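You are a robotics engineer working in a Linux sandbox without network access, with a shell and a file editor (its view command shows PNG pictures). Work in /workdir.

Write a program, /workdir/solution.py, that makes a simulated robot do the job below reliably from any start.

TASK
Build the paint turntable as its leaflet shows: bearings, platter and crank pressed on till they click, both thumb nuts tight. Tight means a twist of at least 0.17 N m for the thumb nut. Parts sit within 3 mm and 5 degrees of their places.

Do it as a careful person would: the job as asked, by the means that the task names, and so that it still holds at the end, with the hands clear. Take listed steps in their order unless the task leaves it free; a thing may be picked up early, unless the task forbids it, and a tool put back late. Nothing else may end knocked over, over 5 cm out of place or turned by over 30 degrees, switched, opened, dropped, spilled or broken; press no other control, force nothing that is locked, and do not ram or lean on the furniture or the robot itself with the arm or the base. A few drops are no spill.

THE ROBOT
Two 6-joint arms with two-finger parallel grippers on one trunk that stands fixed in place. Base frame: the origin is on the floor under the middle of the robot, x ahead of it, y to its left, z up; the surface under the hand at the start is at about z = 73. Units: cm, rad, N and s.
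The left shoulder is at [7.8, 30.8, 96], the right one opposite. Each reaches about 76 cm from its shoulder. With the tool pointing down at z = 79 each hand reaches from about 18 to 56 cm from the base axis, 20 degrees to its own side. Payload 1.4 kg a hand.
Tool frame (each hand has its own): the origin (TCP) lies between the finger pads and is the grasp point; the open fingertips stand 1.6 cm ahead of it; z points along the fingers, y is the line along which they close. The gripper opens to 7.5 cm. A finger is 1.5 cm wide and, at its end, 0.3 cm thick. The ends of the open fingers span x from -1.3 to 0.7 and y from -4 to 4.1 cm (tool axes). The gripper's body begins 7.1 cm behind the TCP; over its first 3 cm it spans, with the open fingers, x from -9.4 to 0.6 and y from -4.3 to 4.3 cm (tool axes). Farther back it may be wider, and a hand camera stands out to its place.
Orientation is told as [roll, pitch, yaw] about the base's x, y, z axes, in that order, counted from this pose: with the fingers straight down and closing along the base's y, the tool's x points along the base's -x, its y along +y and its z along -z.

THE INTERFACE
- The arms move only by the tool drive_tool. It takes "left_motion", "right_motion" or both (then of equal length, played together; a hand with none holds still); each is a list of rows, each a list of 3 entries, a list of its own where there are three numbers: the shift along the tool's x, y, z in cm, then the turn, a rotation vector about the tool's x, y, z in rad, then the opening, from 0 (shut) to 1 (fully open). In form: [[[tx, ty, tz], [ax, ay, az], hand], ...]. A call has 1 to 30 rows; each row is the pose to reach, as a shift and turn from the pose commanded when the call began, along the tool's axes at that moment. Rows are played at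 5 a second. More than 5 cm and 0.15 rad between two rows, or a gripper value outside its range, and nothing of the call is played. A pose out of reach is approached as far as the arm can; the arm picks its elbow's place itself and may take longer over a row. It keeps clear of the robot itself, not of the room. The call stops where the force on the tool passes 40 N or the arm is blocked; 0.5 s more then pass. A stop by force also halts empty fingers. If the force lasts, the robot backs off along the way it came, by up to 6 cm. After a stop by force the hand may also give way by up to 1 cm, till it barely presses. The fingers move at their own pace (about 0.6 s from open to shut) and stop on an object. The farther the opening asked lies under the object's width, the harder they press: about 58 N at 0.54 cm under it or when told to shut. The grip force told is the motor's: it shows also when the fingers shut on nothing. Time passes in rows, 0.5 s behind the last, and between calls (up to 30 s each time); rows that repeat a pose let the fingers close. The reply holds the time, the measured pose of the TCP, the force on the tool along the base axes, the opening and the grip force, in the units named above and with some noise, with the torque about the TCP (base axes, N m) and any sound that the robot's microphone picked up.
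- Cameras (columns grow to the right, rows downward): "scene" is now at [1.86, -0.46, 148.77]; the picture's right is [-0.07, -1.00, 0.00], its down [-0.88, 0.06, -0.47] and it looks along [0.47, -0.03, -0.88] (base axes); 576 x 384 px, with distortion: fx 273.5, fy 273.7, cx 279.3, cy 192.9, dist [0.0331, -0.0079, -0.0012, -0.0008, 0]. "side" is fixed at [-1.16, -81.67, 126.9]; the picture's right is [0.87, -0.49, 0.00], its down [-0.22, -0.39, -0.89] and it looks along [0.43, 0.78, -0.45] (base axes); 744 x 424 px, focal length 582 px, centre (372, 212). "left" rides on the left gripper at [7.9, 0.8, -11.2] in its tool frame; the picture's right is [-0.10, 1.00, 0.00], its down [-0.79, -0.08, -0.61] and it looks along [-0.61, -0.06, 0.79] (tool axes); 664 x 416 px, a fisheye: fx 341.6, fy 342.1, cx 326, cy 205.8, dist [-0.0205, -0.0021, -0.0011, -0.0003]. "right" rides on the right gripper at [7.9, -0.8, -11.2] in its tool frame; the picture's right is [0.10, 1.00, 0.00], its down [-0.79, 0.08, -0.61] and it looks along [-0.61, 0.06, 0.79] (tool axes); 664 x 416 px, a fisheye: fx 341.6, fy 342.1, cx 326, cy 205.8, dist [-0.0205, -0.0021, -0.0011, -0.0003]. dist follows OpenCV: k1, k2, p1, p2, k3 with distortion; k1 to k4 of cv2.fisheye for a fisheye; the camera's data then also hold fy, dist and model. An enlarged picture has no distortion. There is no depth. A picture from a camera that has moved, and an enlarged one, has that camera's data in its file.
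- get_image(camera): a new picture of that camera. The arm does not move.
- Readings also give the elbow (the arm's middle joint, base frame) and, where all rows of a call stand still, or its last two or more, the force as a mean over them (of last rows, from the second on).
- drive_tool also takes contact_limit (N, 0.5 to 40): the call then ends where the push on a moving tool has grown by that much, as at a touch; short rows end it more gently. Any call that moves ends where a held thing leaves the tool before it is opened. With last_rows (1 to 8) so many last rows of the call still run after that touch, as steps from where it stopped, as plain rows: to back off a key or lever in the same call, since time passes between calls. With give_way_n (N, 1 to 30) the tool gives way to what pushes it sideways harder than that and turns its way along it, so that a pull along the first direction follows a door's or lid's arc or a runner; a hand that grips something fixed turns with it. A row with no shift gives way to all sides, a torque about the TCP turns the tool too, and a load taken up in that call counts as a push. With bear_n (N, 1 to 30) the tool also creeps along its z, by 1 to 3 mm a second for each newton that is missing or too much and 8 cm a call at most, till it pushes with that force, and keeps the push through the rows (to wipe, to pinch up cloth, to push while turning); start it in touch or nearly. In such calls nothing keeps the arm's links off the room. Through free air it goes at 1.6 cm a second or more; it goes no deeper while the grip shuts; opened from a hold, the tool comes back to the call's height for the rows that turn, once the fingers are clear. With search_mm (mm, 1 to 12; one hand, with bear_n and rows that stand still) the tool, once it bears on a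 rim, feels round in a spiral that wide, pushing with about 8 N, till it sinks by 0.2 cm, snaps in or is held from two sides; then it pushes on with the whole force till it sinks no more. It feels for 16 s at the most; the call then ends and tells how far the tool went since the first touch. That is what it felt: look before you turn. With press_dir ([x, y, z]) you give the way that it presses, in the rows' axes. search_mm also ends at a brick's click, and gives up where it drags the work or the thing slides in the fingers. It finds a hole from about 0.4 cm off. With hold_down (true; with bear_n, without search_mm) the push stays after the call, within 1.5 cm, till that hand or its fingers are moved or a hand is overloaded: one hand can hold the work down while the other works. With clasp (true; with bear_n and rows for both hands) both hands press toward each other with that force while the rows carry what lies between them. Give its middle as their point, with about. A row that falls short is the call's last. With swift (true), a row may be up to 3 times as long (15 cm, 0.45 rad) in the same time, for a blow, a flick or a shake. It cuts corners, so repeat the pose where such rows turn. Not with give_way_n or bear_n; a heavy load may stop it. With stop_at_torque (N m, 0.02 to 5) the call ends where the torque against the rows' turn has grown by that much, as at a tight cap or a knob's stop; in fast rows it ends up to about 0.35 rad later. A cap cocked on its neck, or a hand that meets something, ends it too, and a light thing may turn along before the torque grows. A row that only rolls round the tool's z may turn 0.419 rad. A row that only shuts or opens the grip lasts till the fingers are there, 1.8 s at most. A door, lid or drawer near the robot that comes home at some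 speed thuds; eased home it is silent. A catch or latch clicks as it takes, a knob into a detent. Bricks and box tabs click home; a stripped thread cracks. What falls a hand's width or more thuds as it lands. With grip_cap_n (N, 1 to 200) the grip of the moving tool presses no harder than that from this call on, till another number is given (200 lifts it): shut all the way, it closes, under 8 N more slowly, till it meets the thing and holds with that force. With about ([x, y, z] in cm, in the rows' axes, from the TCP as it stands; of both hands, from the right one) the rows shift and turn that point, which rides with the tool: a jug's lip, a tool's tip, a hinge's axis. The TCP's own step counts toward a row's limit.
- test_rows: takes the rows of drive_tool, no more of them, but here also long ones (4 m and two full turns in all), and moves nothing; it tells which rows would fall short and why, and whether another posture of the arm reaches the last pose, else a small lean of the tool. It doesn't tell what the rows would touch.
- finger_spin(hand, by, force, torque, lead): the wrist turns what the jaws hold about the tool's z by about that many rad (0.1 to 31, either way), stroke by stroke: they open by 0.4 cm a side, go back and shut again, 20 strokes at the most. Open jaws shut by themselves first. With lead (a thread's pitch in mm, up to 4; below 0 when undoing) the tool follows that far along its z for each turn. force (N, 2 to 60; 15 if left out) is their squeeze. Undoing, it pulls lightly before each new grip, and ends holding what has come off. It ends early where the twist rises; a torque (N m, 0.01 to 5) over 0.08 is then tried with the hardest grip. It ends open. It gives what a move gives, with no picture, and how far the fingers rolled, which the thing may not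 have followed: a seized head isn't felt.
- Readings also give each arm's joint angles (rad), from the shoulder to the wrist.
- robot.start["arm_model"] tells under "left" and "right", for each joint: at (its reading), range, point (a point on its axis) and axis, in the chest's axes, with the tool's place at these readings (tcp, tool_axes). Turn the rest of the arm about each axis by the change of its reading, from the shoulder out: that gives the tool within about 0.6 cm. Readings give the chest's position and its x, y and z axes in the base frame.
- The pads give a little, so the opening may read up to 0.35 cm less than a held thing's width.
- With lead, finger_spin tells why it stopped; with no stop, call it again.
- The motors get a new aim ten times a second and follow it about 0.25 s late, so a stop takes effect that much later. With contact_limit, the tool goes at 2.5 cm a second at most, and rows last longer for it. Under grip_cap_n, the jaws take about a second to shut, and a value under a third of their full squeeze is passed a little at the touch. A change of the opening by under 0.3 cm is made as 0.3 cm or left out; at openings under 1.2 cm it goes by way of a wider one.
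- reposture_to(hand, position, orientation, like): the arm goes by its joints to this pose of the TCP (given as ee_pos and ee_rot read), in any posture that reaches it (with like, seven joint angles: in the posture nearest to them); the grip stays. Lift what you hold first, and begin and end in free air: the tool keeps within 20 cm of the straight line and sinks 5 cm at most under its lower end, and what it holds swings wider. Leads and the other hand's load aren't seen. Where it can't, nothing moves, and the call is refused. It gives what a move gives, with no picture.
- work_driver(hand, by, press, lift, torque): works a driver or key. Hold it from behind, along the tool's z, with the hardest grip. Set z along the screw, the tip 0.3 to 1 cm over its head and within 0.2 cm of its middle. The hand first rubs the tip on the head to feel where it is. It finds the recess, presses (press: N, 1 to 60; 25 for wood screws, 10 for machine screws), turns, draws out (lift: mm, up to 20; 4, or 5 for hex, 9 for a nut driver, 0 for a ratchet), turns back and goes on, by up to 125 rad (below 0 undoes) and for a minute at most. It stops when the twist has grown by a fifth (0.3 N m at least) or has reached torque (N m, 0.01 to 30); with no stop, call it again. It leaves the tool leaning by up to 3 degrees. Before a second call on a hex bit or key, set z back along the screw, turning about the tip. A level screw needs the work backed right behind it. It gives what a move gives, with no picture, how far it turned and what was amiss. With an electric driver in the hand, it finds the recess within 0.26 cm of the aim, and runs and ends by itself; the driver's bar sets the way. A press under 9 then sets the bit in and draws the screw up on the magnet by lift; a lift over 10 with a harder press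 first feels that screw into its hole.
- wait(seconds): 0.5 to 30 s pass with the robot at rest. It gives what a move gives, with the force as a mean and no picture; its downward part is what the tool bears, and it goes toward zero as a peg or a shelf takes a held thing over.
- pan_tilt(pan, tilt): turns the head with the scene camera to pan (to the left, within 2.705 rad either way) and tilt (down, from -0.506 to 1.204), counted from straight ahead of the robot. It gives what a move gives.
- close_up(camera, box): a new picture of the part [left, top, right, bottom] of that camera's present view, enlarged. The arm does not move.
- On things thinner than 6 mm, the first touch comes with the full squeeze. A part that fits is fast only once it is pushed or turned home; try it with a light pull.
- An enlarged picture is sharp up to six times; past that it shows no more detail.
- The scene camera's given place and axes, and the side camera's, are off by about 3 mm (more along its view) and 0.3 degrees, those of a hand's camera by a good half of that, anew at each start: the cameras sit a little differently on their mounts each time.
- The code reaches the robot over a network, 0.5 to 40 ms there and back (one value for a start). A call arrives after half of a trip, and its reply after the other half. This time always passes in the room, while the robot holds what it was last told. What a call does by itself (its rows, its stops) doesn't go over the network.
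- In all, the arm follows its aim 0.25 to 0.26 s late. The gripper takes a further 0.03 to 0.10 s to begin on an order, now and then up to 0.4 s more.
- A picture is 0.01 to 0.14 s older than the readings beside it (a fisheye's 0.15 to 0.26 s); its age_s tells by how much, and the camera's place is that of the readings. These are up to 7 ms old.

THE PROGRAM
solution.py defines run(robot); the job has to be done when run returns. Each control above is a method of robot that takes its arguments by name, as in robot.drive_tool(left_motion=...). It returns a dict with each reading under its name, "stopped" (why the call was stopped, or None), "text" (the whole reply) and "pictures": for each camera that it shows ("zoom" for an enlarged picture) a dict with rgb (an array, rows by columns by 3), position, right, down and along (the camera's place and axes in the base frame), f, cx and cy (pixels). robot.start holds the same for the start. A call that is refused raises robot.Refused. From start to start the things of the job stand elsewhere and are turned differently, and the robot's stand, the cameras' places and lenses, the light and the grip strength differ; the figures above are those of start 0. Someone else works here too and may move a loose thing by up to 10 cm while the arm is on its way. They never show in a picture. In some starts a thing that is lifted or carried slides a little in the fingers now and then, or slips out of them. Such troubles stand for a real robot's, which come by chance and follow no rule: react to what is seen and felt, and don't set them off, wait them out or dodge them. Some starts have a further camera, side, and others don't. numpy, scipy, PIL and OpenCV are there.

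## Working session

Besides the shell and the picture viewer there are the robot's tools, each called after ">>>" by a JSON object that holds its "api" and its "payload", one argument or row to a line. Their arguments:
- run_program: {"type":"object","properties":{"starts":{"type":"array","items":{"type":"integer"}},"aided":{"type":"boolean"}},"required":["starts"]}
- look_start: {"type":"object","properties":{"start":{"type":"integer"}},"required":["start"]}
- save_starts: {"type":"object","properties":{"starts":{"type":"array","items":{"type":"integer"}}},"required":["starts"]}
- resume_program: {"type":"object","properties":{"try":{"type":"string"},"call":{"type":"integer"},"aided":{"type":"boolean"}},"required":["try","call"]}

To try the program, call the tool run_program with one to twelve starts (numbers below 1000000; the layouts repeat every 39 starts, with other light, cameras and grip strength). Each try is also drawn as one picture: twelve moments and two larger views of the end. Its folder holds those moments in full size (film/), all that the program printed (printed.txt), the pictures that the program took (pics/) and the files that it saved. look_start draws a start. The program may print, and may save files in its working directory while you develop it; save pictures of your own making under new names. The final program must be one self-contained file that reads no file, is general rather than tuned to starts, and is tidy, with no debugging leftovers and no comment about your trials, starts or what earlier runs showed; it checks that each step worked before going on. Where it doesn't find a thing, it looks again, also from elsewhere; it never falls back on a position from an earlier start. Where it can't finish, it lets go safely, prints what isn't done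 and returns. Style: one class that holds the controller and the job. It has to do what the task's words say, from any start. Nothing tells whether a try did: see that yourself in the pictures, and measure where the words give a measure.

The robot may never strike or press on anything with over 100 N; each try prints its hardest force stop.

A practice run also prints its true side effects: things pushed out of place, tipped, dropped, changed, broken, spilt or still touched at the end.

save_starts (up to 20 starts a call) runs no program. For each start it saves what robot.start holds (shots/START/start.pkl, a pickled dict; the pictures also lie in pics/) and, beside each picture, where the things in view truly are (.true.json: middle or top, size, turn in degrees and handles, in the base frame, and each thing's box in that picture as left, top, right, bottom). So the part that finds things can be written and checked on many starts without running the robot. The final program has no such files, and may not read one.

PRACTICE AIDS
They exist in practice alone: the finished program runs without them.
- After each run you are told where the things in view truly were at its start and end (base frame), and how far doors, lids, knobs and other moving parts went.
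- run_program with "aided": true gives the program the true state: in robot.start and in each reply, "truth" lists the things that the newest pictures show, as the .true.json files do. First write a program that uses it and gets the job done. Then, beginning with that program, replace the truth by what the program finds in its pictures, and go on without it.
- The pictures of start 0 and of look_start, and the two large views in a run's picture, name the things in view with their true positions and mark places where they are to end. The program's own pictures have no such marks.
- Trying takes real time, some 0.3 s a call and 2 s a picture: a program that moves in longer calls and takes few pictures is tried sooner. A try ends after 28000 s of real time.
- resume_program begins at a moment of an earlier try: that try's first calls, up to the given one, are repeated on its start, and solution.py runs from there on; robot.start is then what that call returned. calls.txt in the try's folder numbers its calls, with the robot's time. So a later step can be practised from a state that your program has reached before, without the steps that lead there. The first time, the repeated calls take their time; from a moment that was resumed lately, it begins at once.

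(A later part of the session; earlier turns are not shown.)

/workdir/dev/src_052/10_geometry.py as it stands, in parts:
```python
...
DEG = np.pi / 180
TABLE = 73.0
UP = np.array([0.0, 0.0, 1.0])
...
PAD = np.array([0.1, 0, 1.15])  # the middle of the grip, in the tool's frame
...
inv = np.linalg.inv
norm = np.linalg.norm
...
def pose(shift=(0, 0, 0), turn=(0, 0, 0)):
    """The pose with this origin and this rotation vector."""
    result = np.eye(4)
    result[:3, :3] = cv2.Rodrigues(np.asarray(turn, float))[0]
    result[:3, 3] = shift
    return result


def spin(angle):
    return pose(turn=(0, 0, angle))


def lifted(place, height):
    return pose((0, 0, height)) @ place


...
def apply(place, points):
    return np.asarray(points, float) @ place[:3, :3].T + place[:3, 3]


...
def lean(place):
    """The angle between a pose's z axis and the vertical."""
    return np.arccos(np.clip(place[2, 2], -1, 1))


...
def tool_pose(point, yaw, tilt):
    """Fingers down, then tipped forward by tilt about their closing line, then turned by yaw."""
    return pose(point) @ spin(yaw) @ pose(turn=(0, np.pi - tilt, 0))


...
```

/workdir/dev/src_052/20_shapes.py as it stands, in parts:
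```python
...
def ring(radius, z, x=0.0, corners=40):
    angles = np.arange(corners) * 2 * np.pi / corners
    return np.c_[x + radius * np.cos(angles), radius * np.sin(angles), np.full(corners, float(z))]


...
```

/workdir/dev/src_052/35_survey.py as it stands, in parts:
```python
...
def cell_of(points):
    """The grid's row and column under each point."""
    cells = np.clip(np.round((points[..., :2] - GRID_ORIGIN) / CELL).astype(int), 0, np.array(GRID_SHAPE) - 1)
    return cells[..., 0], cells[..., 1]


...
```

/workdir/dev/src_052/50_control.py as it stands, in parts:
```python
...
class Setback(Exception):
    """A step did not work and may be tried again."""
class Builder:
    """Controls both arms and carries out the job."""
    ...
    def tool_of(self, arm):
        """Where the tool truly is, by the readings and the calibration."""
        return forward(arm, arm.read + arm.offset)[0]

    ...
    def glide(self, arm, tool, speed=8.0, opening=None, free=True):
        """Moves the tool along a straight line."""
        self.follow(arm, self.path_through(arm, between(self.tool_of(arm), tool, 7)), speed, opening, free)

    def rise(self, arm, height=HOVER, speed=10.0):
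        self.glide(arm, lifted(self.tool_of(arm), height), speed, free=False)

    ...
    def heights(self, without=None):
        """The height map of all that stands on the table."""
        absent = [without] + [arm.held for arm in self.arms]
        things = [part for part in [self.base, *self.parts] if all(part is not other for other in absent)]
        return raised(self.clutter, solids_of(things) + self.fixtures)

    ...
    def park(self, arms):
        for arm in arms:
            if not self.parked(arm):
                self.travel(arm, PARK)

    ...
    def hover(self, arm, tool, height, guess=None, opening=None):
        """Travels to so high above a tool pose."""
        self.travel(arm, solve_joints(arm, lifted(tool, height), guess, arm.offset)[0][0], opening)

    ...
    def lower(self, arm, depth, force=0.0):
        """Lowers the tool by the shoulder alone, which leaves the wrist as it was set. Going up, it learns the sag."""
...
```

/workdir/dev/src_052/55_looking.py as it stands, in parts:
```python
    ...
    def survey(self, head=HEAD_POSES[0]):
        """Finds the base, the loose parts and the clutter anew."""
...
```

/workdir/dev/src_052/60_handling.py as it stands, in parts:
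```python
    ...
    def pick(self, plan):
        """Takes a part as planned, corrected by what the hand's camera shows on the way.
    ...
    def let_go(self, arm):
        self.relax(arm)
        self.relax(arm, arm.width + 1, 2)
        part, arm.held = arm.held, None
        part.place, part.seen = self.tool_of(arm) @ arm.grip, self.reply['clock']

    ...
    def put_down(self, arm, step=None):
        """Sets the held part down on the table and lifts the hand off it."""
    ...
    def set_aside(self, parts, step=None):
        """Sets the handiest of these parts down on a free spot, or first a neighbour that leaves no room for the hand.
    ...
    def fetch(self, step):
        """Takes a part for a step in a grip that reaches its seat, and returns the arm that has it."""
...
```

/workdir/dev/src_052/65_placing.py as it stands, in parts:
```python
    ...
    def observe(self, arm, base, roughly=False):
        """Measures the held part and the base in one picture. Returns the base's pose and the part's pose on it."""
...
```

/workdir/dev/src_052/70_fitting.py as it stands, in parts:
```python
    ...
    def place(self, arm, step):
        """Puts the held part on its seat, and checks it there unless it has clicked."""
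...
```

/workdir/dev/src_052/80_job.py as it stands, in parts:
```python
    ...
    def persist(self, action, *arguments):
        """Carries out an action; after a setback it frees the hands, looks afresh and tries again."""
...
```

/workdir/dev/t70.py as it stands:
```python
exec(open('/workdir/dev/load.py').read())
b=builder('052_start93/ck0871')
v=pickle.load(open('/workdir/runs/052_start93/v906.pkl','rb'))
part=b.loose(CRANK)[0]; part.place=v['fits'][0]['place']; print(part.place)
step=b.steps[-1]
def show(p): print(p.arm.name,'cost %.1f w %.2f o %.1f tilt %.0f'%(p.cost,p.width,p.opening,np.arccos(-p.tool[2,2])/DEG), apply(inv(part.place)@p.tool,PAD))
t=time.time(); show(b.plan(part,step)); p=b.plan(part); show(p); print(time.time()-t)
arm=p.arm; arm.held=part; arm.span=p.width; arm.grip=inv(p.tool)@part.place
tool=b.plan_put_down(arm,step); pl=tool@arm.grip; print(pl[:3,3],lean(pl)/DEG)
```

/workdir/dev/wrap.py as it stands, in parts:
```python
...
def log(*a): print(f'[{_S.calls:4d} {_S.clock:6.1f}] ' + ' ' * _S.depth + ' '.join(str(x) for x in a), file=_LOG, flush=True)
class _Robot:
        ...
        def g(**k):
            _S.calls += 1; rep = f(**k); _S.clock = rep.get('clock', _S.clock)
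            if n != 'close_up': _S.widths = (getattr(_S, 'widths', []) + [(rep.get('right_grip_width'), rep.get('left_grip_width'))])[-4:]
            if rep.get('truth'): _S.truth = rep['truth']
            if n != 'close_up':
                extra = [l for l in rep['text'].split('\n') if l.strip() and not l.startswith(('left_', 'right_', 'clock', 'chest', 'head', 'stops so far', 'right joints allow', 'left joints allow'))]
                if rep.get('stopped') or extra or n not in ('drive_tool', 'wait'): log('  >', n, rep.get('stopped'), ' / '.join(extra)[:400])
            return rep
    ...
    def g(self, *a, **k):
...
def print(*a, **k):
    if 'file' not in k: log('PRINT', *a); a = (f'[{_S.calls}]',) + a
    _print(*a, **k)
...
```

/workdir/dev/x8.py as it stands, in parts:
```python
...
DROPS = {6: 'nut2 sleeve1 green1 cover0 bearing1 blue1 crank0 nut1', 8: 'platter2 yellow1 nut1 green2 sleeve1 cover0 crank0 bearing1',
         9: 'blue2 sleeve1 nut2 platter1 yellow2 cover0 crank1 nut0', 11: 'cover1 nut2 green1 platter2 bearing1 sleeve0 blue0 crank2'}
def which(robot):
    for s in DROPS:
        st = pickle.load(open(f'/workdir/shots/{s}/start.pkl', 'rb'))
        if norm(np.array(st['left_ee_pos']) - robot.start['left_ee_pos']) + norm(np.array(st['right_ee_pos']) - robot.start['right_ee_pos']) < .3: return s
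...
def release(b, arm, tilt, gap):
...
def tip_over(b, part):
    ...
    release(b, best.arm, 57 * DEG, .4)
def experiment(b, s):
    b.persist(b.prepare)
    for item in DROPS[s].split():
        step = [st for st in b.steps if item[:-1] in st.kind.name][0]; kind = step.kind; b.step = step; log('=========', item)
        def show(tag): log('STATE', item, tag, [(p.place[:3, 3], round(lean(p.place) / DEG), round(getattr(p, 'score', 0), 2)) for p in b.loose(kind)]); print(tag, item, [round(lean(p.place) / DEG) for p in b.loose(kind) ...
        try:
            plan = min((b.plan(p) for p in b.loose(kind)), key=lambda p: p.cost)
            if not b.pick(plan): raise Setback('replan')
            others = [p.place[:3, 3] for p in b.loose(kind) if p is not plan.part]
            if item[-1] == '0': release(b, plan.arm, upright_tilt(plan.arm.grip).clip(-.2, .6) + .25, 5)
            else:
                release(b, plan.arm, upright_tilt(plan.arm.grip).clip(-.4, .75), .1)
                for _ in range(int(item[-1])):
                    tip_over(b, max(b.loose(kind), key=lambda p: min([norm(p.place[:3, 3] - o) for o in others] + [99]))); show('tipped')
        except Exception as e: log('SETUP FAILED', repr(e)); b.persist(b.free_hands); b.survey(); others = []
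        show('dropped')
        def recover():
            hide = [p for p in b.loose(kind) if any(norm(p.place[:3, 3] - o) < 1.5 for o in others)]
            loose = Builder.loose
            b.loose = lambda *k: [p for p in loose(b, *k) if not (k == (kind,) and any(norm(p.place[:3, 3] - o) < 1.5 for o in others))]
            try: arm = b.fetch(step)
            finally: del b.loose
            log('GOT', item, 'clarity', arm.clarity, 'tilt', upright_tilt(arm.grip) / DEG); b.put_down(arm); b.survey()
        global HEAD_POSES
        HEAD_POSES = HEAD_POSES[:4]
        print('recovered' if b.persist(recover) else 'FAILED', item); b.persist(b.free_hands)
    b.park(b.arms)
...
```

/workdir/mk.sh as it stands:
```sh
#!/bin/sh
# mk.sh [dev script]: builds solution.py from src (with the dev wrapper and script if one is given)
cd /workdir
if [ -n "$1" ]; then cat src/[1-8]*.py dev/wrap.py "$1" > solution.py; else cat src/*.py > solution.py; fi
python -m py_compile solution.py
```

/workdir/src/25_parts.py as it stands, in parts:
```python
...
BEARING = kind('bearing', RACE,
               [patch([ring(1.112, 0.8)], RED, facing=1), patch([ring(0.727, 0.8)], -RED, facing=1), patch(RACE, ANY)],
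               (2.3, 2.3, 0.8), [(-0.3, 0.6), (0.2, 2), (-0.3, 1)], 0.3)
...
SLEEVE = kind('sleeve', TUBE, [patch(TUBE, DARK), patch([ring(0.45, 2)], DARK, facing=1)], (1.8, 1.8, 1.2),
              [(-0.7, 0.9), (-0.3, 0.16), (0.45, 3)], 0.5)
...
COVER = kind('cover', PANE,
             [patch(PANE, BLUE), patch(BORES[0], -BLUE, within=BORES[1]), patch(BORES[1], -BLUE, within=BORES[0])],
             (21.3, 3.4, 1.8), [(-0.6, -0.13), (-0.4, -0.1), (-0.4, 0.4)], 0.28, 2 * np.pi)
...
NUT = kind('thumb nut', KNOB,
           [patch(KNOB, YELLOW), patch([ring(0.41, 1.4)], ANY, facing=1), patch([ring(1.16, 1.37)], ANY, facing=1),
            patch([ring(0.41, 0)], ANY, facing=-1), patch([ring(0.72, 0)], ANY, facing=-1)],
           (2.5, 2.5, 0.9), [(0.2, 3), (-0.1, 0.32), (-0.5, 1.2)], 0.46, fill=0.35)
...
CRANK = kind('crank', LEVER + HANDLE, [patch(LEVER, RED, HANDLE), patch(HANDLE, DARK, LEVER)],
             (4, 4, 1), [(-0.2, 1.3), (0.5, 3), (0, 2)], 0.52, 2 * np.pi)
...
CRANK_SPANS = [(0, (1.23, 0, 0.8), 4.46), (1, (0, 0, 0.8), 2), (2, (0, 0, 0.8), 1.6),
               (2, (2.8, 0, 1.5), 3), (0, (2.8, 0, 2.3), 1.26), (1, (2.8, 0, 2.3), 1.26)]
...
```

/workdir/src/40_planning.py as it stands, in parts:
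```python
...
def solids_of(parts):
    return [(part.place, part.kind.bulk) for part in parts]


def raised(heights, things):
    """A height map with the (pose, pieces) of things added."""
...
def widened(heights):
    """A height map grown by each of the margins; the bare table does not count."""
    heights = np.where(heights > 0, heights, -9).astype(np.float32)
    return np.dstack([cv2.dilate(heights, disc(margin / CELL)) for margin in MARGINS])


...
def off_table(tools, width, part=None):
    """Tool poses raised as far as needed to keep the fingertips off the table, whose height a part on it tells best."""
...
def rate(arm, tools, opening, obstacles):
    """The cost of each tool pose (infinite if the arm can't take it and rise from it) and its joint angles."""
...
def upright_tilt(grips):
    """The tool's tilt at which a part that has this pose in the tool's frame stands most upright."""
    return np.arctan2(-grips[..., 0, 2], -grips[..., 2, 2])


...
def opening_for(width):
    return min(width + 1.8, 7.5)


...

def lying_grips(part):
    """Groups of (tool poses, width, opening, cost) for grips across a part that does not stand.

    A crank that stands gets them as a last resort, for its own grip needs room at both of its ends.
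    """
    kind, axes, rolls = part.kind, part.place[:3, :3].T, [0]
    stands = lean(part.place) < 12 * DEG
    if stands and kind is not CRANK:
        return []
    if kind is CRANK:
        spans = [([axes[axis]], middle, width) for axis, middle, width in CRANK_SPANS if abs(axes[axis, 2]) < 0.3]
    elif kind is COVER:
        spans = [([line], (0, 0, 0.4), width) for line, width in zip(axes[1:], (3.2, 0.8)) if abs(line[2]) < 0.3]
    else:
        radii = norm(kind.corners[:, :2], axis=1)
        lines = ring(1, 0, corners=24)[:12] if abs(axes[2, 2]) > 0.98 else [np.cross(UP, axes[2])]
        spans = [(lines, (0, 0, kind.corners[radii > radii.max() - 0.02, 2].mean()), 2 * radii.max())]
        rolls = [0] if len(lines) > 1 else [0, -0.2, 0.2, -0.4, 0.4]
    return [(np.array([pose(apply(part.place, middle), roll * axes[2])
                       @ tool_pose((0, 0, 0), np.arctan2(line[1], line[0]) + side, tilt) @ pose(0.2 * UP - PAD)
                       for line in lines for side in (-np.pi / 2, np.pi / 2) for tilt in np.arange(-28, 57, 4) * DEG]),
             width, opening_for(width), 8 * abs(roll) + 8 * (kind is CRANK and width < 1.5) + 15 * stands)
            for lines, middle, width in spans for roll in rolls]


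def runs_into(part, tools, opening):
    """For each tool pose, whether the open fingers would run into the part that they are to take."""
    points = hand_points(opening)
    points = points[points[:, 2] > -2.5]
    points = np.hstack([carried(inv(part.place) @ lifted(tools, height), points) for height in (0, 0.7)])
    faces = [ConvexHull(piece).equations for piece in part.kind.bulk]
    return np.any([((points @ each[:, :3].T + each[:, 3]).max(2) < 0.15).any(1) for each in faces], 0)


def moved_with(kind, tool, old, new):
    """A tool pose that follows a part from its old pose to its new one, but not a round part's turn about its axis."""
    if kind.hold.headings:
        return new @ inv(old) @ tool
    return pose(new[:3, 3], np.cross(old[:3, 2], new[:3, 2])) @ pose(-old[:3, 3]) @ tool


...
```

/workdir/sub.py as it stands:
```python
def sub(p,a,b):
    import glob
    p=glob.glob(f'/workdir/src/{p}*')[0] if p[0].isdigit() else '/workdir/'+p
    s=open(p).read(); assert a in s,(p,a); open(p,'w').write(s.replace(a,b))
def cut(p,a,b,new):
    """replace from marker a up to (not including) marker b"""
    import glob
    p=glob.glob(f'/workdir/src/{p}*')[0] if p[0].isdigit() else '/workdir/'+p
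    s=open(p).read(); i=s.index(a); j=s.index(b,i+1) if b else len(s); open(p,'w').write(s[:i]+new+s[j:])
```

```bash
cd /workdir && cat > _e.py <<'EOF'
from sub import *
cut('40', 'def lying_grips(part):', 'def runs_into(', '''def lying_grips(part):
    """Groups of (tool poses, width, opening, cost) for grips across a part that does not stand.

    The last resort for a part that is hemmed in is a grip by its end faces, or across a crank that stands.
    """
    kind, axes, stands = part.kind, part.place[:3, :3].T, lean(part.place) < 12 * DEG
    if stands and kind is not CRANK:
        return []
    if kind is CRANK:
        spans = [([axes[axis]], middle, width, 0, 8 * (width < 1.5) + 15 * stands)
                 for axis, middle, width in CRANK_SPANS if abs(axes[axis, 2]) < 0.3]
    elif kind is COVER:
        spans = [([line], kind.middle, width, 0, 0) for line, width in zip(axes[1:], (3.2, 0.8)) if abs(line[2]) < 0.3]
    else:
        radii = norm(kind.corners[:, :2], axis=1)
        lines = ring(1, 0, corners=24)[:12] if abs(axes[2, 2]) > 0.98 else [np.cross(UP, axes[2])]
        spans = [(lines, (0, 0, kind.corners[radii > radii.max() - 0.02, 2].mean()), 2 * radii.max(), roll, 8 * abs(roll))
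                 for roll in ([0] if len(lines) > 1 else [0, -0.2, 0.2, -0.4, 0.4])]
        if kind in (BEARING, SLEEVE, NUT) and abs(axes[2, 2]) < 0.3:
            spans.append(([axes[2]], kind.middle, kind.height, 0, 15))
    return [(np.array([pose(apply(part.place, middle), roll * axes[2])
                       @ tool_pose((0, 0, 0), np.arctan2(line[1], line[0]) + side, tilt) @ pose(0.2 * UP - PAD)
                       for line in lines for side in (-np.pi / 2, np.pi / 2) for tilt in np.arange(-28, 57, 4) * DEG]),
             width, opening_for(width), cost) for lines, middle, width, roll, cost in spans]


''')
sub('40', '''    if kind.hold.headings:
        across = grip[:3, np.abs(grip[1, :3]).argmax()]
        across = across * np.sign(across[1])
''', '''    if kind.hold.headings or abs(grip[1, 2]) > 0.8:
        across = grip[:3, np.abs(grip[1, :3]).argmax()]
        across = across * np.sign(across[1])
''')
EOF
python _e.py && python dev/t70.py && awk 'length>120' src/*.py; grep -n "CROWDED\|^PAD\|^WANDER\|^GRAB" src/*.py | head; grep -n "pivot" src/*.py
```

```text
[[ -0.82   0.57   0.02  43.46]
 [ -0.57  -0.82   0.02 -28.87]
 [  0.03   0.01   1.    73.12]
 [  0.     0.     0.     1.  ]]
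right cost 62.0 w 4.46 o 6.3 tilt 25 [1.23 0.   1.03]
right cost 17.6 w 2.00 o 3.8 tilt 12 [ 0.04 -0.    0.77]
0.4052884578704834
[ 41.23 -22.51  73.01] 0.4058149160858385
        spans = [(lines, (0, 0, kind.corners[radii > radii.max() - 0.02, 2].mean()), 2 * radii.max(), roll, 8 * abs(roll))
src/10_geometry.py:17:PAD = np.array([0.1, 0, 1.15])  # the middle of the grip, in the tool's frame
src/50_control.py:4:WANDER = 0.45  # the highest speed of a restless part
src/50_control.py:5:GRAB_TIME = 3.5  # from the last look at a part till the fingers have it
src/50_control.py:6:CROWDED = 45  # a grip that costs more would touch something
src/60_handling.py:236:        if plan.cost > CROWDED:
src/60_handling.py:239:            others = [other for other in others if other.cost < CROWDED]
src/60_handling.py:242:        if plan.cost > 2 * CROWDED:
src/60_handling.py:251:                if plan.cost < 2 * CROWDED and self.pick(plan):
src/70_fitting.py:22:        free = (costs < CROWDED) & (np.abs(angles - arm.read).max(1) < 1.2)
src/40_planning.py:191:def squared(kind, grip, pivot):
src/40_planning.py:192:    """A part's pose in the tool's frame once the pads have centred its pivot and turned it flat against them."""
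src/40_planning.py:197:        across, pivot = np.array([0, 1, 0]) - grip[1, 2] * grip[:3, 2], pivot * UP
src/40_planning.py:198:    pivot = apply(grip, pivot)
src/40_planning.py:199:    return pose(pivot * [1, 0, 1], np.cross(across / norm(across), [0, 1, 0])) @ pose(-pivot) @ grip
```

```bash
cd /workdir && cat src/35_survey.py; ls shots | tr '\n' ' '
```

```text
# ---------------------------------------------------------------- finding the kit on the table

CELL, GRID_ORIGIN, GRID_SHAPE = 0.25, np.array([5.0, -75.0]), (340, 520)
WALL = 30.0  # the height given to what stands behind the kit
GRID = np.dstack(np.meshgrid(*map(np.arange, GRID_SHAPE), indexing='ij')) * CELL + GRID_ORIGIN


def disc(radius):
    return cv2.getStructuringElement(cv2.MORPH_ELLIPSE, (2 * round(radius) + 1,) * 2)


def morphed(mask, operation, radius):
    """A grid mask eroded, dilated, opened or closed by a radius in cm."""
    return cv2.morphologyEx(mask.astype(np.uint8), operation, disc(radius / CELL)) > 0


def areas_over(mask, area):
    """The connected areas of a grid mask that are larger than area, with their holes filled."""
    loops = cv2.findContours(mask.astype(np.uint8), cv2.RETR_EXTERNAL, cv2.CHAIN_APPROX_SIMPLE)[0]
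    large = [loop for loop in loops if cv2.contourArea(loop) * CELL ** 2 > area]
    return cv2.drawContours(np.zeros(GRID_SHAPE, np.uint8), large, -1, 1, -1) > 0


def from_above(view, image, height):
    """An image as it would appear on the grid if all that it shows lay so high above the table; 0 outside it."""
    points = apply(inv(view.camera), np.dstack([GRID, np.full(GRID_SHAPE, TABLE + height)]))
    return cv2.remap(image, pixels(view, points).astype(np.float32), None, cv2.INTER_LINEAR)


def washed_out(view):
    """Whether a view is so bright that the table's colour is lost."""
    return np.median(from_above(view, view.image, 0)[(np.abs(GRID - [46, -8]) < [15, 20]).all(2)], 0).max() > 249


def against_table(view):
    """How much more yellow, red and dark than the table each pixel is."""
    tones = tone_of(view.image, np.array([YELLOW, RED, DARK]).T)
    above = from_above(view, tones, 0)
    seen = above.any(2)
    nearest = np.argsort(norm((GRID[seen] - [50, -15]) * [1, 0.72], axis=1))[:28000]
    return tones - np.median(above[seen][nearest], axis=0)


def coloured(tones, kind):
    return ((tones > kind.colour[:, 0]) & (tones < kind.colour[:, 1])).all(-1)


def spots(view, tones, kind, allowed, count):
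    """The places that stand out most in a part's colour and size, each with the heading of its length."""
    length, width, height = kind.spot
    leading = np.abs(kind.colour.mean(1)).argmax()
    strength = from_above(view, np.sqrt(np.abs(tones[..., leading])) * coloured(tones, kind), height)
    span = np.arange(-int(length / CELL * 0.5 + 6), int(length / CELL * 0.5 + 6) + 1) * CELL
    x, y = np.meshgrid(span, span, indexing='ij')
    headings, responses = np.arange(0, np.pi, 4 * DEG if length > width else np.pi), []
    for angle in headings:
        along, across = x * np.cos(angle) + y * np.sin(angle), y * np.cos(angle) - x * np.sin(angle)
        beyond = np.maximum(np.abs(along) - length / 2, np.abs(across) - width / 2) if length > width \
            else np.hypot(x, y) - width / 2
        inner, outer = beyond < 0, (beyond > 0.2) & (beyond < 1.2)
        responses.append(cv2.filter2D(strength, -1, inner / inner.sum() - outer / outer.sum()))
    response, found = np.max(responses, 0) * allowed, []
    while len(found) < count and response.max() > 0.06:
        cell = np.unravel_index(response.argmax(), GRID_SHAPE)
        found.append((np.r_[GRID[cell], TABLE + height], headings[np.argmax([each[cell] for each in responses])]))
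        response[norm(GRID - GRID[cell], axis=2) < max(0.6 * length, 2)] = 0
    return found


def attitudes(kind, length):
    """Ways in which a part may rest, in groups from likely to unlikely."""
    def around(count, tip, rolls=(0,)):
        return [spin(2 * np.pi * k / count) @ pose(turn=(tip * DEG, 0, 0)) @ spin(roll)
                for k in range(count) for roll in rolls]

    if kind in (BASE, COVER):
        return [[spin(length), spin(length + np.pi)]]
    if kind is CRANK:
        return [around(24, 90, (-0.12, np.pi + 0.12)) + around(24, 0), around(24, 157, (np.pi / 2,))]
    if kind in GEARS:
        rolls, rim = (0, kind.period / 2), kind.corners[:, 0].max() - 0.45
        on_stub, on_top = np.degrees(np.arctan2([1.03, kind.height - 2.2], rim))
        upright = around(1, 0, np.arange(3) * kind.period / 3)
        return [upright + around(6, on_stub / 2, rolls) + around(12, on_stub, rolls),
                around(16, 90, rolls) + around(16, 180 - on_top, rolls)]
    if kind in (BEARING, SLEEVE):
        return [around(1, 0), around(24, 89) + around(8, 25)]
    return [around(1, 0), around(1, 180), around(24, 90) + around(8, 25) + around(8, 155)]


def cell_of(points):
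    """The grid's row and column under each point."""
    cells = np.clip(np.round((points[..., :2] - GRID_ORIGIN) / CELL).astype(int), 0, np.array(GRID_SHAPE) - 1)
    return cells[..., 0], cells[..., 1]


def floor_under(view, point, ground):
    """The level on which a thing stands that would be at this point if it stood on the table."""
    pixel = pixels(view, apply(inv(view.camera), point))
    rises = [rise for rise in np.arange(0.2, 8, 0.2)
             if ground[cell_of(ray_to_level(view, pixel, point[2] + rise))] > rise - 0.1]
    return TABLE + max(rises, default=0)


def resting(view, kind, turn, point, floor):
    """The pose with this turn that stands on the floor and has its middle in line with point."""
    corners = apply(turn, kind.corners - kind.middle)
    middle = ray_to_level(view, pixels(view, apply(inv(view.camera), point)), floor - corners[:, 2].min())
    return pose(middle) @ turn @ pose(-kind.middle)


def sighting(view, tones, kind, point, length, floor, blockers):
    """The best fit of a part near a point. Its score counts both the outline and the colour inside it."""
    best = None
    for turns in attitudes(kind, length):
        guesses = [resting(view, kind, turn, point, floor) for turn in turns]
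        tip = 0.1 if len(turns) > 2 else 0.02
        match = fit(view, guesses, kind.patches, 1.2, [0.8, 0.8, 0.8, tip, tip, 0.1], blockers)
        inside = paint(view, match.place, kind.patches[0].pieces)[0]
        if kind is BEARING:
            inside &= 1 - paint(view, match.place, kind.patches[1].pieces)[0]
        for place, pieces in blockers:
            inside &= 1 - paint(view, place, pieces)[0]
        match.score *= min(1, coloured(tones[inside > 0], kind).sum() / (kind.fill * inside.sum() + 20))
        if best is None or match.score > best.score + 0.05:
            best = match
        if best.score > max(0.42, kind.least + 0.08) or best.score < 0.1 and kind not in GEARS:
            break
    best.place = resting(view, kind, pose(turn=twist(best.place)[3:]), apply(best.place, kind.middle), floor)
    return best


def table_top(view, tones):
    """Where on the grid a view shows the table, with what stands on it."""
    above = from_above(view, tones, 0)
    pale = morphed(above[..., 0] < -0.15, cv2.MORPH_OPEN, 0.5)
    wood = morphed((np.abs(above) < [0.15, 0.3, 0.7]).all(2) & above.any(2), cv2.MORPH_OPEN, 0.5)
    return morphed(~areas_over(pale, 400), cv2.MORPH_DILATE, 1.5) & morphed(areas_over(wood, 60), cv2.MORPH_DILATE, 4)


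def find_kit(view, tones, wanted, known, ground, rest):
    """Fits for as many of the wanted parts as can be seen.

    known holds the (pose, pieces) of things to pass over, ground the heights of what a part may lie on, and rest
    the least height at which the cover lies.
    """
    allowed = table_top(view, tones) & (np.abs(GRID - [46, -5]) < [31, 55]).all(2) & (ground < WALL)
    found, known = [], list(known)
    for kind in wanted:
        hidden = np.zeros(tones.shape[:2], np.uint8)
        for place, pieces in known:
            paint(view, place, pieces, hidden)
        best = None
        for point, length in spots(view, tones * (1 - cv2.dilate(hidden, disc(2))[..., None]), kind, allowed, 6):
            floor = max(floor_under(view, point, ground), TABLE + rest * (kind is COVER))
            match = sighting(view, tones, kind, point, length, floor, known)
            if match.score > (best.score if best else kind.least):
                best = match
            if best and best.score > kind.least + 0.08:
                break
        if best:
            found.append(SimpleNamespace(kind=kind, place=best.place, seat=None, seen=None))
            known.append((best.place, kind.pieces))
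    return found


def clutter_map(view, tones, known):
    """The height of all else on the table, as far as one view bounds it, and where the table is bare."""
    yellow, red, dark = np.moveaxis(cv2.GaussianBlur(tones, (0, 0), 1.5), 2, 0)
    parts = np.zeros(tones.shape[:2], np.uint8)
    for place, pieces in known:
        paint(view, place, pieces, parts)
    others = cv2.dilate(parts, disc(7)) == 0
    tall = ((yellow < -0.16) | (red > 0.3)) & others
    odd = tall | ((yellow + 2 * red > 0.24) | (dark > 0.7)) & others

    def at(mask, height):
        return from_above(view, mask.astype(np.float32), height) > 0.4

    bare = areas_over(at(~odd, 0), 1000) & at(~odd, 0)
    depth = np.cumsum(bare, 0) * CELL
    standing = depth > 3
    for height in (0, 1.5):
        solid = morphed(morphed(at(odd, height) & (depth > 3), cv2.MORPH_OPEN, 0.25), cv2.MORPH_CLOSE, 0.75)
        solid |= at(~others, height) & morphed(solid, cv2.MORPH_CLOSE, 3.5)
        standing &= areas_over(solid, 5)
    heights = 1.7 * standing.astype(np.float32)
    for height in range(3, 11):
        standing &= at(tall, height)
        heights[standing] = height + 0.2
    heights[morphed(heights > 7, cv2.MORPH_DILATE, 4.5) & (heights > 0) & (heights < 3)] = 3
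    wall = morphed(areas_over(at(tall, 0), 200) & (depth > 20), cv2.MORPH_OPEN, 2)
    heights[np.cumsum(wall, 0) > 0] = WALL
    return heights, bare
0 1 10 1000 1001 1002 1003 1004 1005 1006 1007 1008 1009 1010 1011 1012 1013 1014 1015 1016 1017 1018 1019 1020 1021 1022 1023 1024 1025 1026 1027 1028 1029 1030 1031 1032 1033 1034 1035 1036 1037 1038 1039 1040 1041 1042 1043 1044 1045 1046 1047 1048 1049 1050 1051 1052 1053 1054 1055 1056 1057 1058 1059 11 12 13 14 15 16 17 18 19 2 20 21 22 23 24 25 26 27 28 29 3 30 31 32 33 34 35 36 37 38 39 4 5 6 7 8 9 
```

```bash
cd /workdir && cat > _e.py <<'EOF'
from sub import *
sub('40', '''        spans = [(lines, (0, 0, kind.corners[radii > radii.max() - 0.02, 2].mean()), 2 * radii.max(), roll, 8 * abs(roll))
                 for roll in ([0] if len(lines) > 1 else [0, -0.2, 0.2, -0.4, 0.4])]
''', '''        middle = (0, 0, kind.corners[radii > radii.max() - 0.02, 2].mean())
        rolls = [0] if len(lines) > 1 else [0, -0.2, 0.2, -0.4, 0.4]
        spans = [(lines, middle, 2 * radii.max(), roll, 8 * abs(roll)) for roll in rolls]
''')
EOF
python _e.py && awk 'length>120' src/*.py; python - <<'EOF'
s=open('/workdir/dev/x8.py').read()
head=s[:s.index('def experiment')]
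head=head.replace(head[head.index('DROPS = '):head.index('def which')], "DROPS = {6: 'sleeve crank nut', 8: 'nut bearing crank', 9: 'bearing sleeve', 11: 'crank nut sleeve', 12: 'sleeve bearing', 14: 'nut crank'}\n")
body='''
_lying, _standing = lying_grips, standing_grips
def forced(b, part):
    global lying_grips, standing_grips
    lying_grips = lambda p: [g for g in _lying(p) if abs(g[1] - (2 if p.kind is CRANK else p.kind.height)) < .01]
    standing_grips = lambda p: []
    try: return b.plan(part)
    finally: lying_grips, standing_grips = _lying, _standing
def beside(b, arm):
    part = arm.held; kind = part.kind; places = []
    for x in (-5, -2, 2, 5):
        for s in (-1, 1):
            if kind is CRANK: places += [pose((x, s * 6.65, -1.6)) @ spin(-s * np.pi / 2)]
            else:
                r = kind.corners[:, 0].max()
                places += [pose((x, s * (3.12 + r), r - 1.6)) @ pose(turn=(0, e * np.pi / 2, 0)) @ spin(k * 15 * DEG) @ pose(-kind.middle) for e in (-1, 1) for k in range(24)]
    places = b.base.place @ np.array(places); places[:, 2, 3] += TABLE + 1.6 - b.base.place[2, 3]
    tools = off_table(places @ inv(arm.grip), 5); h = b.heights()
    others = widened(raised(b.clutter, solids_of([p for p in b.loose() if p is not part])))
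    c = rate(arm, tools, arm.span + 1.2, widened(h))[0] + 50 * (others[(*cell_of(places[:, :3, 3]), -1)] > 0) + 3 * np.arccos(-tools[:, 2, 2].clip(-1, 1))
    t = tools[c.argmin()]; log('BESIDE cost', c.min())
    if c.min() > 45: return b.put_down(arm)
    b.hover(arm, t, 4); b.observe(arm, b.base.place, True); b.glide(arm, lifted(t, .4), 5); b.lower(arm, (b.tool_of(arm) - t)[2, 3] + 0.2, 1); b.let_go(arm); b.rise(arm, speed=6)
def experiment(b, s):
    b.persist(b.prepare)
    global HEAD_POSES
    HEAD_POSES = HEAD_POSES[:4]
    for item in DROPS[s].split():
        step = [st for st in b.steps if item in st.kind.name][0]; kind = step.kind; b.step = step; b.tried, b.absent = [], []; log('=========', item)
        def show(tag): log('STATE', item, tag, [(apply(inv(b.base.place), p.place[:3, 3]), round(lean(p.place) / DEG)) for p in b.loose(kind)]); print(tag, item, [round(lean(p.place) / DEG) for p in b.loose(kind)])
        def mine(): return max(b.loose(kind), key=lambda p: min([norm(p.place[:3, 3] - o) for o in others] + [99]))
        try:
            if kind is CRANK:
                others = []
                if lean(mine().place) > .2: b.set_aside([mine()])
            else:
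                plan = min((b.plan(p) for p in b.loose(kind)), key=lambda p: p.cost)
                if not b.pick(plan): raise Setback('replan')
                others = [p.place[:3, 3] for p in b.loose(kind) if p is not plan.part]
                release(b, plan.arm, upright_tilt(plan.arm.grip).clip(-.4, .75), .1)
                tip_over(b, mine())
            show('tipped')
            for _ in range(3):
                plan = forced(b, mine())
                if np.isinf(plan.cost): raise Setback('no forced grip')
                if b.pick(plan): break
            log('FORCED GRIP ok, clarity', plan.arm.clarity); beside(b, plan.arm); b.survey()
        except Exception as e: log('SETUP FAILED', traceback.format_exc()[-300:]); b.persist(b.free_hands); b.survey()
        show('dropped'); b.tried = []
        def recover():
            loose = Builder.loose
            b.loose = lambda *k: [p for p in loose(b, *k) if not (k == (kind,) and any(norm(p.place[:3, 3] - o) < 1.5 for o in others))]
            try: arm = b.fetch(step)
            finally: del b.loose
            log('GOT', item, 'clarity', arm.clarity, 'tilt', upright_tilt(arm.grip) / DEG); b.put_down(arm); b.survey()
        print('recovered' if b.persist(recover) else 'FAILED', item); b.persist(b.free_hands)
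    b.park(b.arms)
'''
open('/workdir/dev/x12.py','w').write(head+body+s[s.index('def run'):])
EOF
./mk.sh dev/x12.py && echo ok
```

```text
ok
```

>>> {"api": "run_program", "payload": {
  "starts": [6,8,9,11,12,14]
}}

```text
start 6: the program ran to its end; ended at 1338 s after 921 calls; force stops 1, the hardest at 49 N; side effects: none; picture: runs/053_start6/film.png
truly, at the start (base frame, cm): turntable base middle [35.7, -18.3, 75.8], turned -97.0 degrees; blue gear middle [46.6, -3.6, 75.3], turned 48.0 degrees; yellow gear middle [52.1, -36.2, 74.7], turned 58.0 degrees; green gear middle [44.2, -32.1, 75.3], turned 105.0 degrees; spacer sleeve middle [52.4, 8.8, 74.0], turned -70.0 degrees; spacer sleeve middle [47.0, 13.0, 74.0], turned 126.0 degrees; clear cover middle [27.0, -14.3, 74.6], turned -90.0 degrees; ball bearing middle [38.3, 1.0, 73.4], turned 5.0 degrees; ball bearing middle [25.0, 7.7, 73.4], turned 99.0 degrees; ball bearing middle [21.8, -17.2, 73.4], turned -7.0 degrees; thumb nut middle [28.3, -35.2, 73.7], turned -157.0 degrees; thumb nut middle [44.8, -18.9, 73.7], turned -129.0 degrees; white platter middle [32.3, 8.3, 74.0], turned 67.0 degrees; red crank middle [55.0, -28.8, 73.9], turned -115.0 degrees; blue pipe middle [31.5, -43.5, 78.1], turned 90.0 degrees; white pipe middle [36.5, -43.5, 78.1], turned 90.0 degrees
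truly, at the end (base frame, cm): turntable base middle [35.6, -18.3, 75.8], turned -97.0 degrees; blue gear middle [34.9, -35.0, 75.3], turned 10.0 degrees; yellow gear middle [49.9, -35.1, 74.7], turned 7.0 degrees; green gear middle [42.6, -30.4, 75.3], turned 180.0 degrees; spacer sleeve middle [52.4, 8.8, 74.0], turned -70.0 degrees; spacer sleeve middle [45.4, -13.0, 74.0], turned -47.0 degrees; clear cover middle [27.0, -14.2, 74.6], turned -90.0 degrees; ball bearing middle [38.3, 1.0, 73.4], turned 5.0 degrees; ball bearing middle [25.0, 7.7, 73.4], turned 99.0 degrees; ball bearing middle [21.8, -17.2, 73.4], turned -7.0 degrees; thumb nut middle [28.3, -35.2, 73.7], turned -157.0 degrees; thumb nut middle [42.9, -3.1, 73.7], turned -123.0 degrees; white platter middle [30.2, 2.1, 74.0], turned -70.0 degrees; red crank middle [40.4, -24.0, 75.2], turned 174.0 degrees; blue valve middle [28.2, -60.6, 76.2], turned -145.0 degrees; stop cap middle [29.5, -54.0, 74.5], turned 90.0 degrees
[120] dropped sleeve [0, 0]
[159] recovered sleeve
[189] tipped crank [2]
[221] dropped crank []
[359] Setback: no crank is in sight.
[503] Setback: no crank is in sight.
[645] Setback: no crank is in sight.
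[781] Setback: no crank is in sight.
[781] FAILED crank
[836] tipped nut [0, 89]
[865] dropped nut [0, 88]
[921] recovered nut

start 8: the program ran to its end; ended at 1374 s after 985 calls; force stops 0; side effects: none; picture: runs/053_start8/film.png
truly, at the start (base frame, cm): turntable base middle [44.0, -19.1, 75.8], turned -91.0 degrees; blue gear middle [47.0, -42.7, 75.3], turned 73.0 degrees; yellow gear middle [52.6, -9.2, 74.7], turned 135.0 degrees; green gear middle [61.8, -16.8, 75.3], turned -121.0 degrees; spacer sleeve middle [64.0, -5.8, 74.0], turned -72.0 degrees; spacer sleeve middle [26.4, -26.0, 74.0], turned 36.0 degrees; clear cover middle [32.0, -19.3, 74.6], turned -90.0 degrees; ball bearing middle [38.2, -0.3, 73.4], turned -52.0 degrees; ball bearing middle [36.8, -18.2, 73.4], turned -13.0 degrees; ball bearing middle [32.3, -1.0, 73.4], turned -5.0 degrees; thumb nut middle [33.8, -37.7, 73.7], turned -101.0 degrees; thumb nut middle [56.8, -38.2, 73.7], turned -13.0 degrees; white platter middle [50.3, -0.1, 74.0], turned -29.0 degrees; red crank middle [39.7, -34.7, 73.9], turned -58.0 degrees; blue pipe middle [36.5, -48.5, 78.1], turned 90.0 degrees; white pipe middle [41.5, -48.5, 78.1], turned 90.0 degrees
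truly, at the end (base frame, cm): turntable base middle [44.0, -19.1, 75.8], turned -91.0 degrees; blue gear middle [50.0, 0.0, 75.3], turned -138.0 degrees; yellow gear middle [45.1, -35.3, 74.7], turned 11.0 degrees; green gear middle [50.0, -27.6, 75.3], turned 82.0 degrees; spacer sleeve middle [64.0, -5.8, 74.0], turned -72.0 degrees; spacer sleeve middle [26.4, -26.0, 74.0], turned 36.0 degrees; clear cover middle [32.0, -19.3, 74.6], turned -90.0 degrees; ball bearing middle [38.2, -0.3, 73.4], turned -52.0 degrees; ball bearing middle [27.8, -4.3, 74.3], turned 173.0 degrees; ball bearing middle [32.3, -1.0, 73.4], turned -5.0 degrees; thumb nut middle [50.1, -35.2, 73.7], turned -57.0 degrees; thumb nut middle [56.8, -38.2, 73.7], turned -13.0 degrees; white platter middle [32.8, -37.4, 74.0], turned -122.0 degrees; red crank middle [40.2, -40.0, 74.5], turned -31.0 degrees; blue valve middle [33.2, -65.6, 76.2], turned -145.0 degrees; stop cap middle [34.5, -59.0, 74.5], turned 90.0 degrees
[98] tipped nut [0, 90]
[130] dropped nut [0, 92]
[198] Setback: the thumb nut is not where it was.
[246] recovered nut
[298] tipped bearing [0, 0]
[305] dropped bearing [0, 0]
[446] Setback: no bearing is in sight.
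[592] Setback: no bearing is in sight.
[728] Setback: no bearing is in sight.
[872] Setback: no bearing is in sight.
[872] FAILED bearing
[901] tipped crank [2]
[931] dropped crank [1]
[985] recovered crank

start 9: the program ran to its end; ended at 424 s after 306 calls; force stops 0; side effects: none; picture: runs/053_start9/film.png
truly, at the start (base frame, cm): turntable base middle [40.9, -15.3, 75.8], turned -81.0 degrees; blue gear middle [46.7, -33.6, 75.3], turned 145.0 degrees; yellow gear middle [59.8, -35.7, 74.7], turned 176.0 degrees; green gear middle [39.6, 1.7, 75.3], turned 16.0 degrees; spacer sleeve middle [26.4, -14.2, 74.0], turned -15.0 degrees; spacer sleeve middle [27.0, 7.5, 74.0], turned -20.0 degrees; clear cover middle [32.0, -14.3, 74.6], turned -90.0 degrees; ball bearing middle [35.6, 9.2, 73.4], turned 162.0 degrees; ball bearing middle [40.7, 7.2, 73.4], turned -79.0 degrees; ball bearing middle [32.4, 0.4, 73.4], turned -44.0 degrees; thumb nut middle [54.2, -33.0, 73.7], turned 64.0 degrees; thumb nut middle [53.5, -0.7, 73.7], turned 113.0 degrees; white platter middle [61.0, -0.4, 74.0], turned 114.0 degrees; red crank middle [30.3, -37.6, 73.9], turned 68.0 degrees; blue pipe middle [36.5, -43.5, 78.1], turned 90.0 degrees; white pipe middle [41.5, -43.5, 78.1], turned 90.0 degrees
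truly, at the end (base frame, cm): turntable base middle [40.9, -15.3, 75.8], turned -81.0 degrees; blue gear middle [46.7, -33.6, 75.3], turned 145.0 degrees; yellow gear middle [59.8, -35.7, 74.7], turned 176.0 degrees; green gear middle [39.6, 1.7, 75.3], turned 16.0 degrees; spacer sleeve middle [26.4, -14.2, 74.0], turned -15.0 degrees; spacer sleeve middle [47.6, -12.1, 74.0], turned 57.0 degrees; clear cover middle [32.0, -14.3, 74.6], turned -90.0 degrees; ball bearing middle [35.6, 9.2, 73.4], turned 162.0 degrees; ball bearing middle [40.7, 7.2, 73.4], turned -79.0 degrees; ball bearing middle [32.8, 0.2, 73.4], turned -76.0 degrees; thumb nut middle [54.2, -33.0, 73.7], turned 64.0 degrees; thumb nut middle [53.5, -0.7, 73.7], turned 113.0 degrees; white platter middle [61.0, -0.4, 74.0], turned 114.0 degrees; red crank middle [30.3, -37.6, 73.9], turned 68.0 degrees; blue valve middle [33.2, -60.6, 76.2], turned -145.0 degrees; stop cap middle [34.5, -54.0, 74.5], turned 90.0 degrees
[94] tipped bearing [0, 0, 0]
[101] dropped bearing [0, 0, 0]
[129] recovered bearing
[186] tipped sleeve [91, 0]
[217] dropped sleeve [0, 89]
[306] recovered sleeve

start 11: the program ran to its end; ended at 841 s after 609 calls; force stops 0; side effects: none; picture: runs/053_start11/film.png
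truly, at the start (base frame, cm): turntable base middle [37.8, -18.9, 75.8], turned -90.0 degrees; blue gear middle [52.0, -19.0, 76.0], turned -90.0 degrees; yellow gear middle [45.4, -4.7, 74.7], turned 174.0 degrees; green gear middle [43.0, -39.7, 75.3], turned 73.0 degrees; spacer sleeve middle [59.8, 3.0, 74.0], turned -106.0 degrees; spacer sleeve middle [47.9, 1.2, 74.0], turned 118.0 degrees; clear cover middle [27.0, -19.2, 74.6], turned -90.0 degrees; ball bearing middle [22.7, -10.3, 73.4], turned 159.0 degrees; ball bearing middle [45.9, -7.8, 73.4], turned 96.0 degrees; ball bearing middle [31.6, -18.1, 73.4], turned 172.0 degrees; thumb nut middle [44.7, -31.5, 73.7], turned -77.0 degrees; thumb nut middle [45.9, -26.1, 73.7], turned 106.0 degrees; white platter middle [28.9, -2.7, 74.0], turned 102.0 degrees; red crank middle [53.7, -40.6, 73.9], turned -127.0 degrees; blue pipe middle [31.5, -48.5, 78.1], turned 90.0 degrees; white pipe middle [36.5, -48.5, 78.1], turned 90.0 degrees
truly, at the end (base frame, cm): turntable base middle [38.3, -18.9, 75.8], turned -92.0 degrees; blue gear middle [52.0, -19.0, 76.0], turned -90.0 degrees; yellow gear middle [45.4, -4.7, 74.7], turned 174.0 degrees; green gear middle [43.0, -39.7, 75.3], turned 73.0 degrees; spacer sleeve middle [59.8, 3.0, 74.0], turned -106.0 degrees; spacer sleeve middle [34.7, -13.1, 73.8], turned 178.0 degrees; clear cover middle [27.0, -19.2, 74.6], turned -90.0 degrees; ball bearing middle [22.7, -10.3, 73.4], turned 159.0 degrees; ball bearing middle [45.9, -7.8, 73.4], turned 96.0 degrees; ball bearing middle [37.4, -3.2, 73.4], turned -88.0 degrees; thumb nut middle [44.5, -15.7, 73.7], turned 139.0 degrees; thumb nut middle [45.9, -26.1, 73.7], turned 106.0 degrees; white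 platter middle [25.9, -3.5, 74.0], turned 99.0 degrees; red crank middle [52.3, -34.4, 74.5], turned 170.0 degrees; blue pipe middle [31.5, -48.5, 78.1], turned 90.0 degrees; blue valve middle [28.2, -65.6, 76.2], turned -145.0 degrees
[71] tipped crank [1]
[103] dropped crank [2]
[131] recovered crank
[188] tipped nut [89, 0]
[218] dropped nut [0, 89]
[308] recovered nut
[369] tipped sleeve [90, 0]
[401] dropped sleeve [0]
[453] Setback: something is in the fingers' way.
[501] Setback: the fingers miss the sleeve.
[554] Setback: the fingers miss the sleeve.
[603] Setback: the fingers miss the sleeve.
[603] FAILED sleeve

start 12: the program ran to its end; ended at 1319 s after 927 calls; force stops 0; side effects: none; picture: runs/053_start12/film.png
truly, at the start (base frame, cm): turntable base middle [36.6, -10.3, 75.8], turned -84.0 degrees; blue gear middle [52.0, -9.0, 76.0], turned -90.0 degrees; yellow gear middle [47.4, -27.5, 74.7], turned -9.0 degrees; green gear middle [37.5, -27.9, 75.3], turned 158.0 degrees; spacer sleeve middle [51.9, 18.3, 74.0], turned 34.0 degrees; spacer sleeve middle [59.4, 4.9, 74.0], turned -28.0 degrees; clear cover middle [26.9, -8.5, 74.6], turned -89.0 degrees; ball bearing middle [33.9, 11.6, 73.4], turned 151.0 degrees; ball bearing middle [21.7, 7.3, 73.4], turned -113.0 degrees; ball bearing middle [21.2, -2.5, 73.4], turned -124.0 degrees; thumb nut middle [28.0, 10.8, 73.7], turned 15.0 degrees; thumb nut middle [43.5, -17.4, 73.7], turned 87.0 degrees; white platter middle [46.8, 10.8, 74.0], turned 134.0 degrees; red crank middle [46.1, 2.3, 73.9], turned -174.0 degrees; blue pipe middle [31.5, -38.5, 78.1], turned 90.0 degrees; white pipe middle [36.5, -38.5, 78.1], turned 90.0 degrees
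truly, at the end (base frame, cm): turntable base middle [36.6, -10.3, 75.8], turned -84.0 degrees; blue gear middle [45.0, -29.9, 75.3], turned 6.0 degrees; yellow gear middle [40.0, -25.3, 74.7], turned 166.0 degrees; green gear middle [47.4, -23.1, 75.3], turned -25.0 degrees; spacer sleeve middle [45.4, -8.2, 74.0], turned 143.0 degrees; spacer sleeve middle [59.4, 4.9, 74.0], turned -28.0 degrees; clear cover middle [26.9, -8.5, 74.6], turned -89.0 degrees; ball bearing middle [36.6, 13.6, 74.3], turned 25.0 degrees; ball bearing middle [21.7, 7.3, 73.4], turned -113.0 degrees; ball bearing middle [21.2, -2.5, 73.4], turned -124.0 degrees; thumb nut middle [28.0, 10.8, 73.7], turned 15.0 degrees; thumb nut middle [43.5, -17.4, 73.7], turned 87.0 degrees; white platter middle [47.9, 8.8, 74.0], turned -111.0 degrees; red crank middle [46.1, 2.3, 73.9], turned -174.0 degrees; blue valve middle [28.2, -55.6, 76.2], turned -145.0 degrees; orange valve middle [28.0, -62.8, 76.2], turned -110.0 degrees
[100] tipped sleeve [91, 0]
[143] dropped sleeve [0, 91]
[300] recovered sleeve
[360] tipped bearing [0, 0]
[367] dropped bearing [0, 0]
[510] Setback: no bearing is in sight.
[659] Setback: no bearing is in sight.
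[792] Setback: no bearing is in sight.
[927] Setback: no bearing is in sight.
[927] FAILED bearing

start 14: the program ran to its end; ended at 403 s after 298 calls; force stops 0; side effects: none; picture: runs/053_start14/film.png
truly, at the start (base frame, cm): turntable base middle [45.1, -21.2, 75.8], turned -104.0 degrees; blue gear middle [62.4, -23.7, 75.3], turned 97.0 degrees; yellow gear middle [61.2, -5.3, 74.6], turned -144.0 degrees; green gear middle [45.4, 3.5, 75.3], turned -162.0 degrees; spacer sleeve middle [40.1, -1.4, 74.0], turned 66.0 degrees; spacer sleeve middle [63.1, -11.0, 74.0], turned 53.0 degrees; clear cover middle [32.1, -14.5, 74.6], turned -90.0 degrees; ball bearing middle [34.8, -29.4, 73.4], turned -14.0 degrees; ball bearing middle [36.7, 6.8, 73.4], turned -138.0 degrees; ball bearing middle [30.0, 0.7, 73.4], turned -178.0 degrees; thumb nut middle [59.5, -35.2, 73.7], turned 84.0 degrees; thumb nut middle [31.1, -36.2, 73.7], turned -67.0 degrees; white platter middle [53.1, 8.8, 74.0], turned -78.0 degrees; red crank middle [43.6, -38.8, 73.9], turned 142.0 degrees; blue pipe middle [36.5, -43.5, 78.1], turned 90.0 degrees; white pipe middle [41.5, -43.5, 78.1], turned 90.0 degrees
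truly, at the end (base frame, cm): turntable base middle [45.1, -21.2, 75.8], turned -104.0 degrees; blue gear middle [62.4, -23.7, 75.3], turned 97.0 degrees; yellow gear middle [61.2, -5.3, 74.6], turned -144.0 degrees; green gear middle [45.4, 3.5, 75.3], turned -162.0 degrees; spacer sleeve middle [40.1, -1.4, 74.0], turned 66.0 degrees; spacer sleeve middle [63.1, -11.0, 74.0], turned 53.0 degrees; clear cover middle [32.1, -14.5, 74.6], turned -90.0 degrees; ball bearing middle [34.8, -29.4, 73.4], turned -14.0 degrees; ball bearing middle [36.7, 6.8, 73.4], turned -138.0 degrees; ball bearing middle [30.0, 0.7, 73.4], turned -178.0 degrees; thumb nut middle [59.5, -35.2, 73.7], turned 84.0 degrees; thumb nut middle [50.7, -35.2, 73.7], turned -84.0 degrees; white platter middle [53.1, 8.8, 74.0], turned -78.0 degrees; red crank middle [52.8, -30.0, 74.5], turned -169.0 degrees; blue valve middle [33.2, -60.6, 76.2], turned -145.0 degrees; stop cap middle [34.5, -54.0, 74.5], turned 90.0 degrees
[100] tipped nut [89, 0]
[128] dropped nut [0, 90]
[185] recovered nut
[215] tipped crank [89]
[222] dropped crank [89]
[254] Setback: the crank is not where it was.
[298] recovered crank
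```

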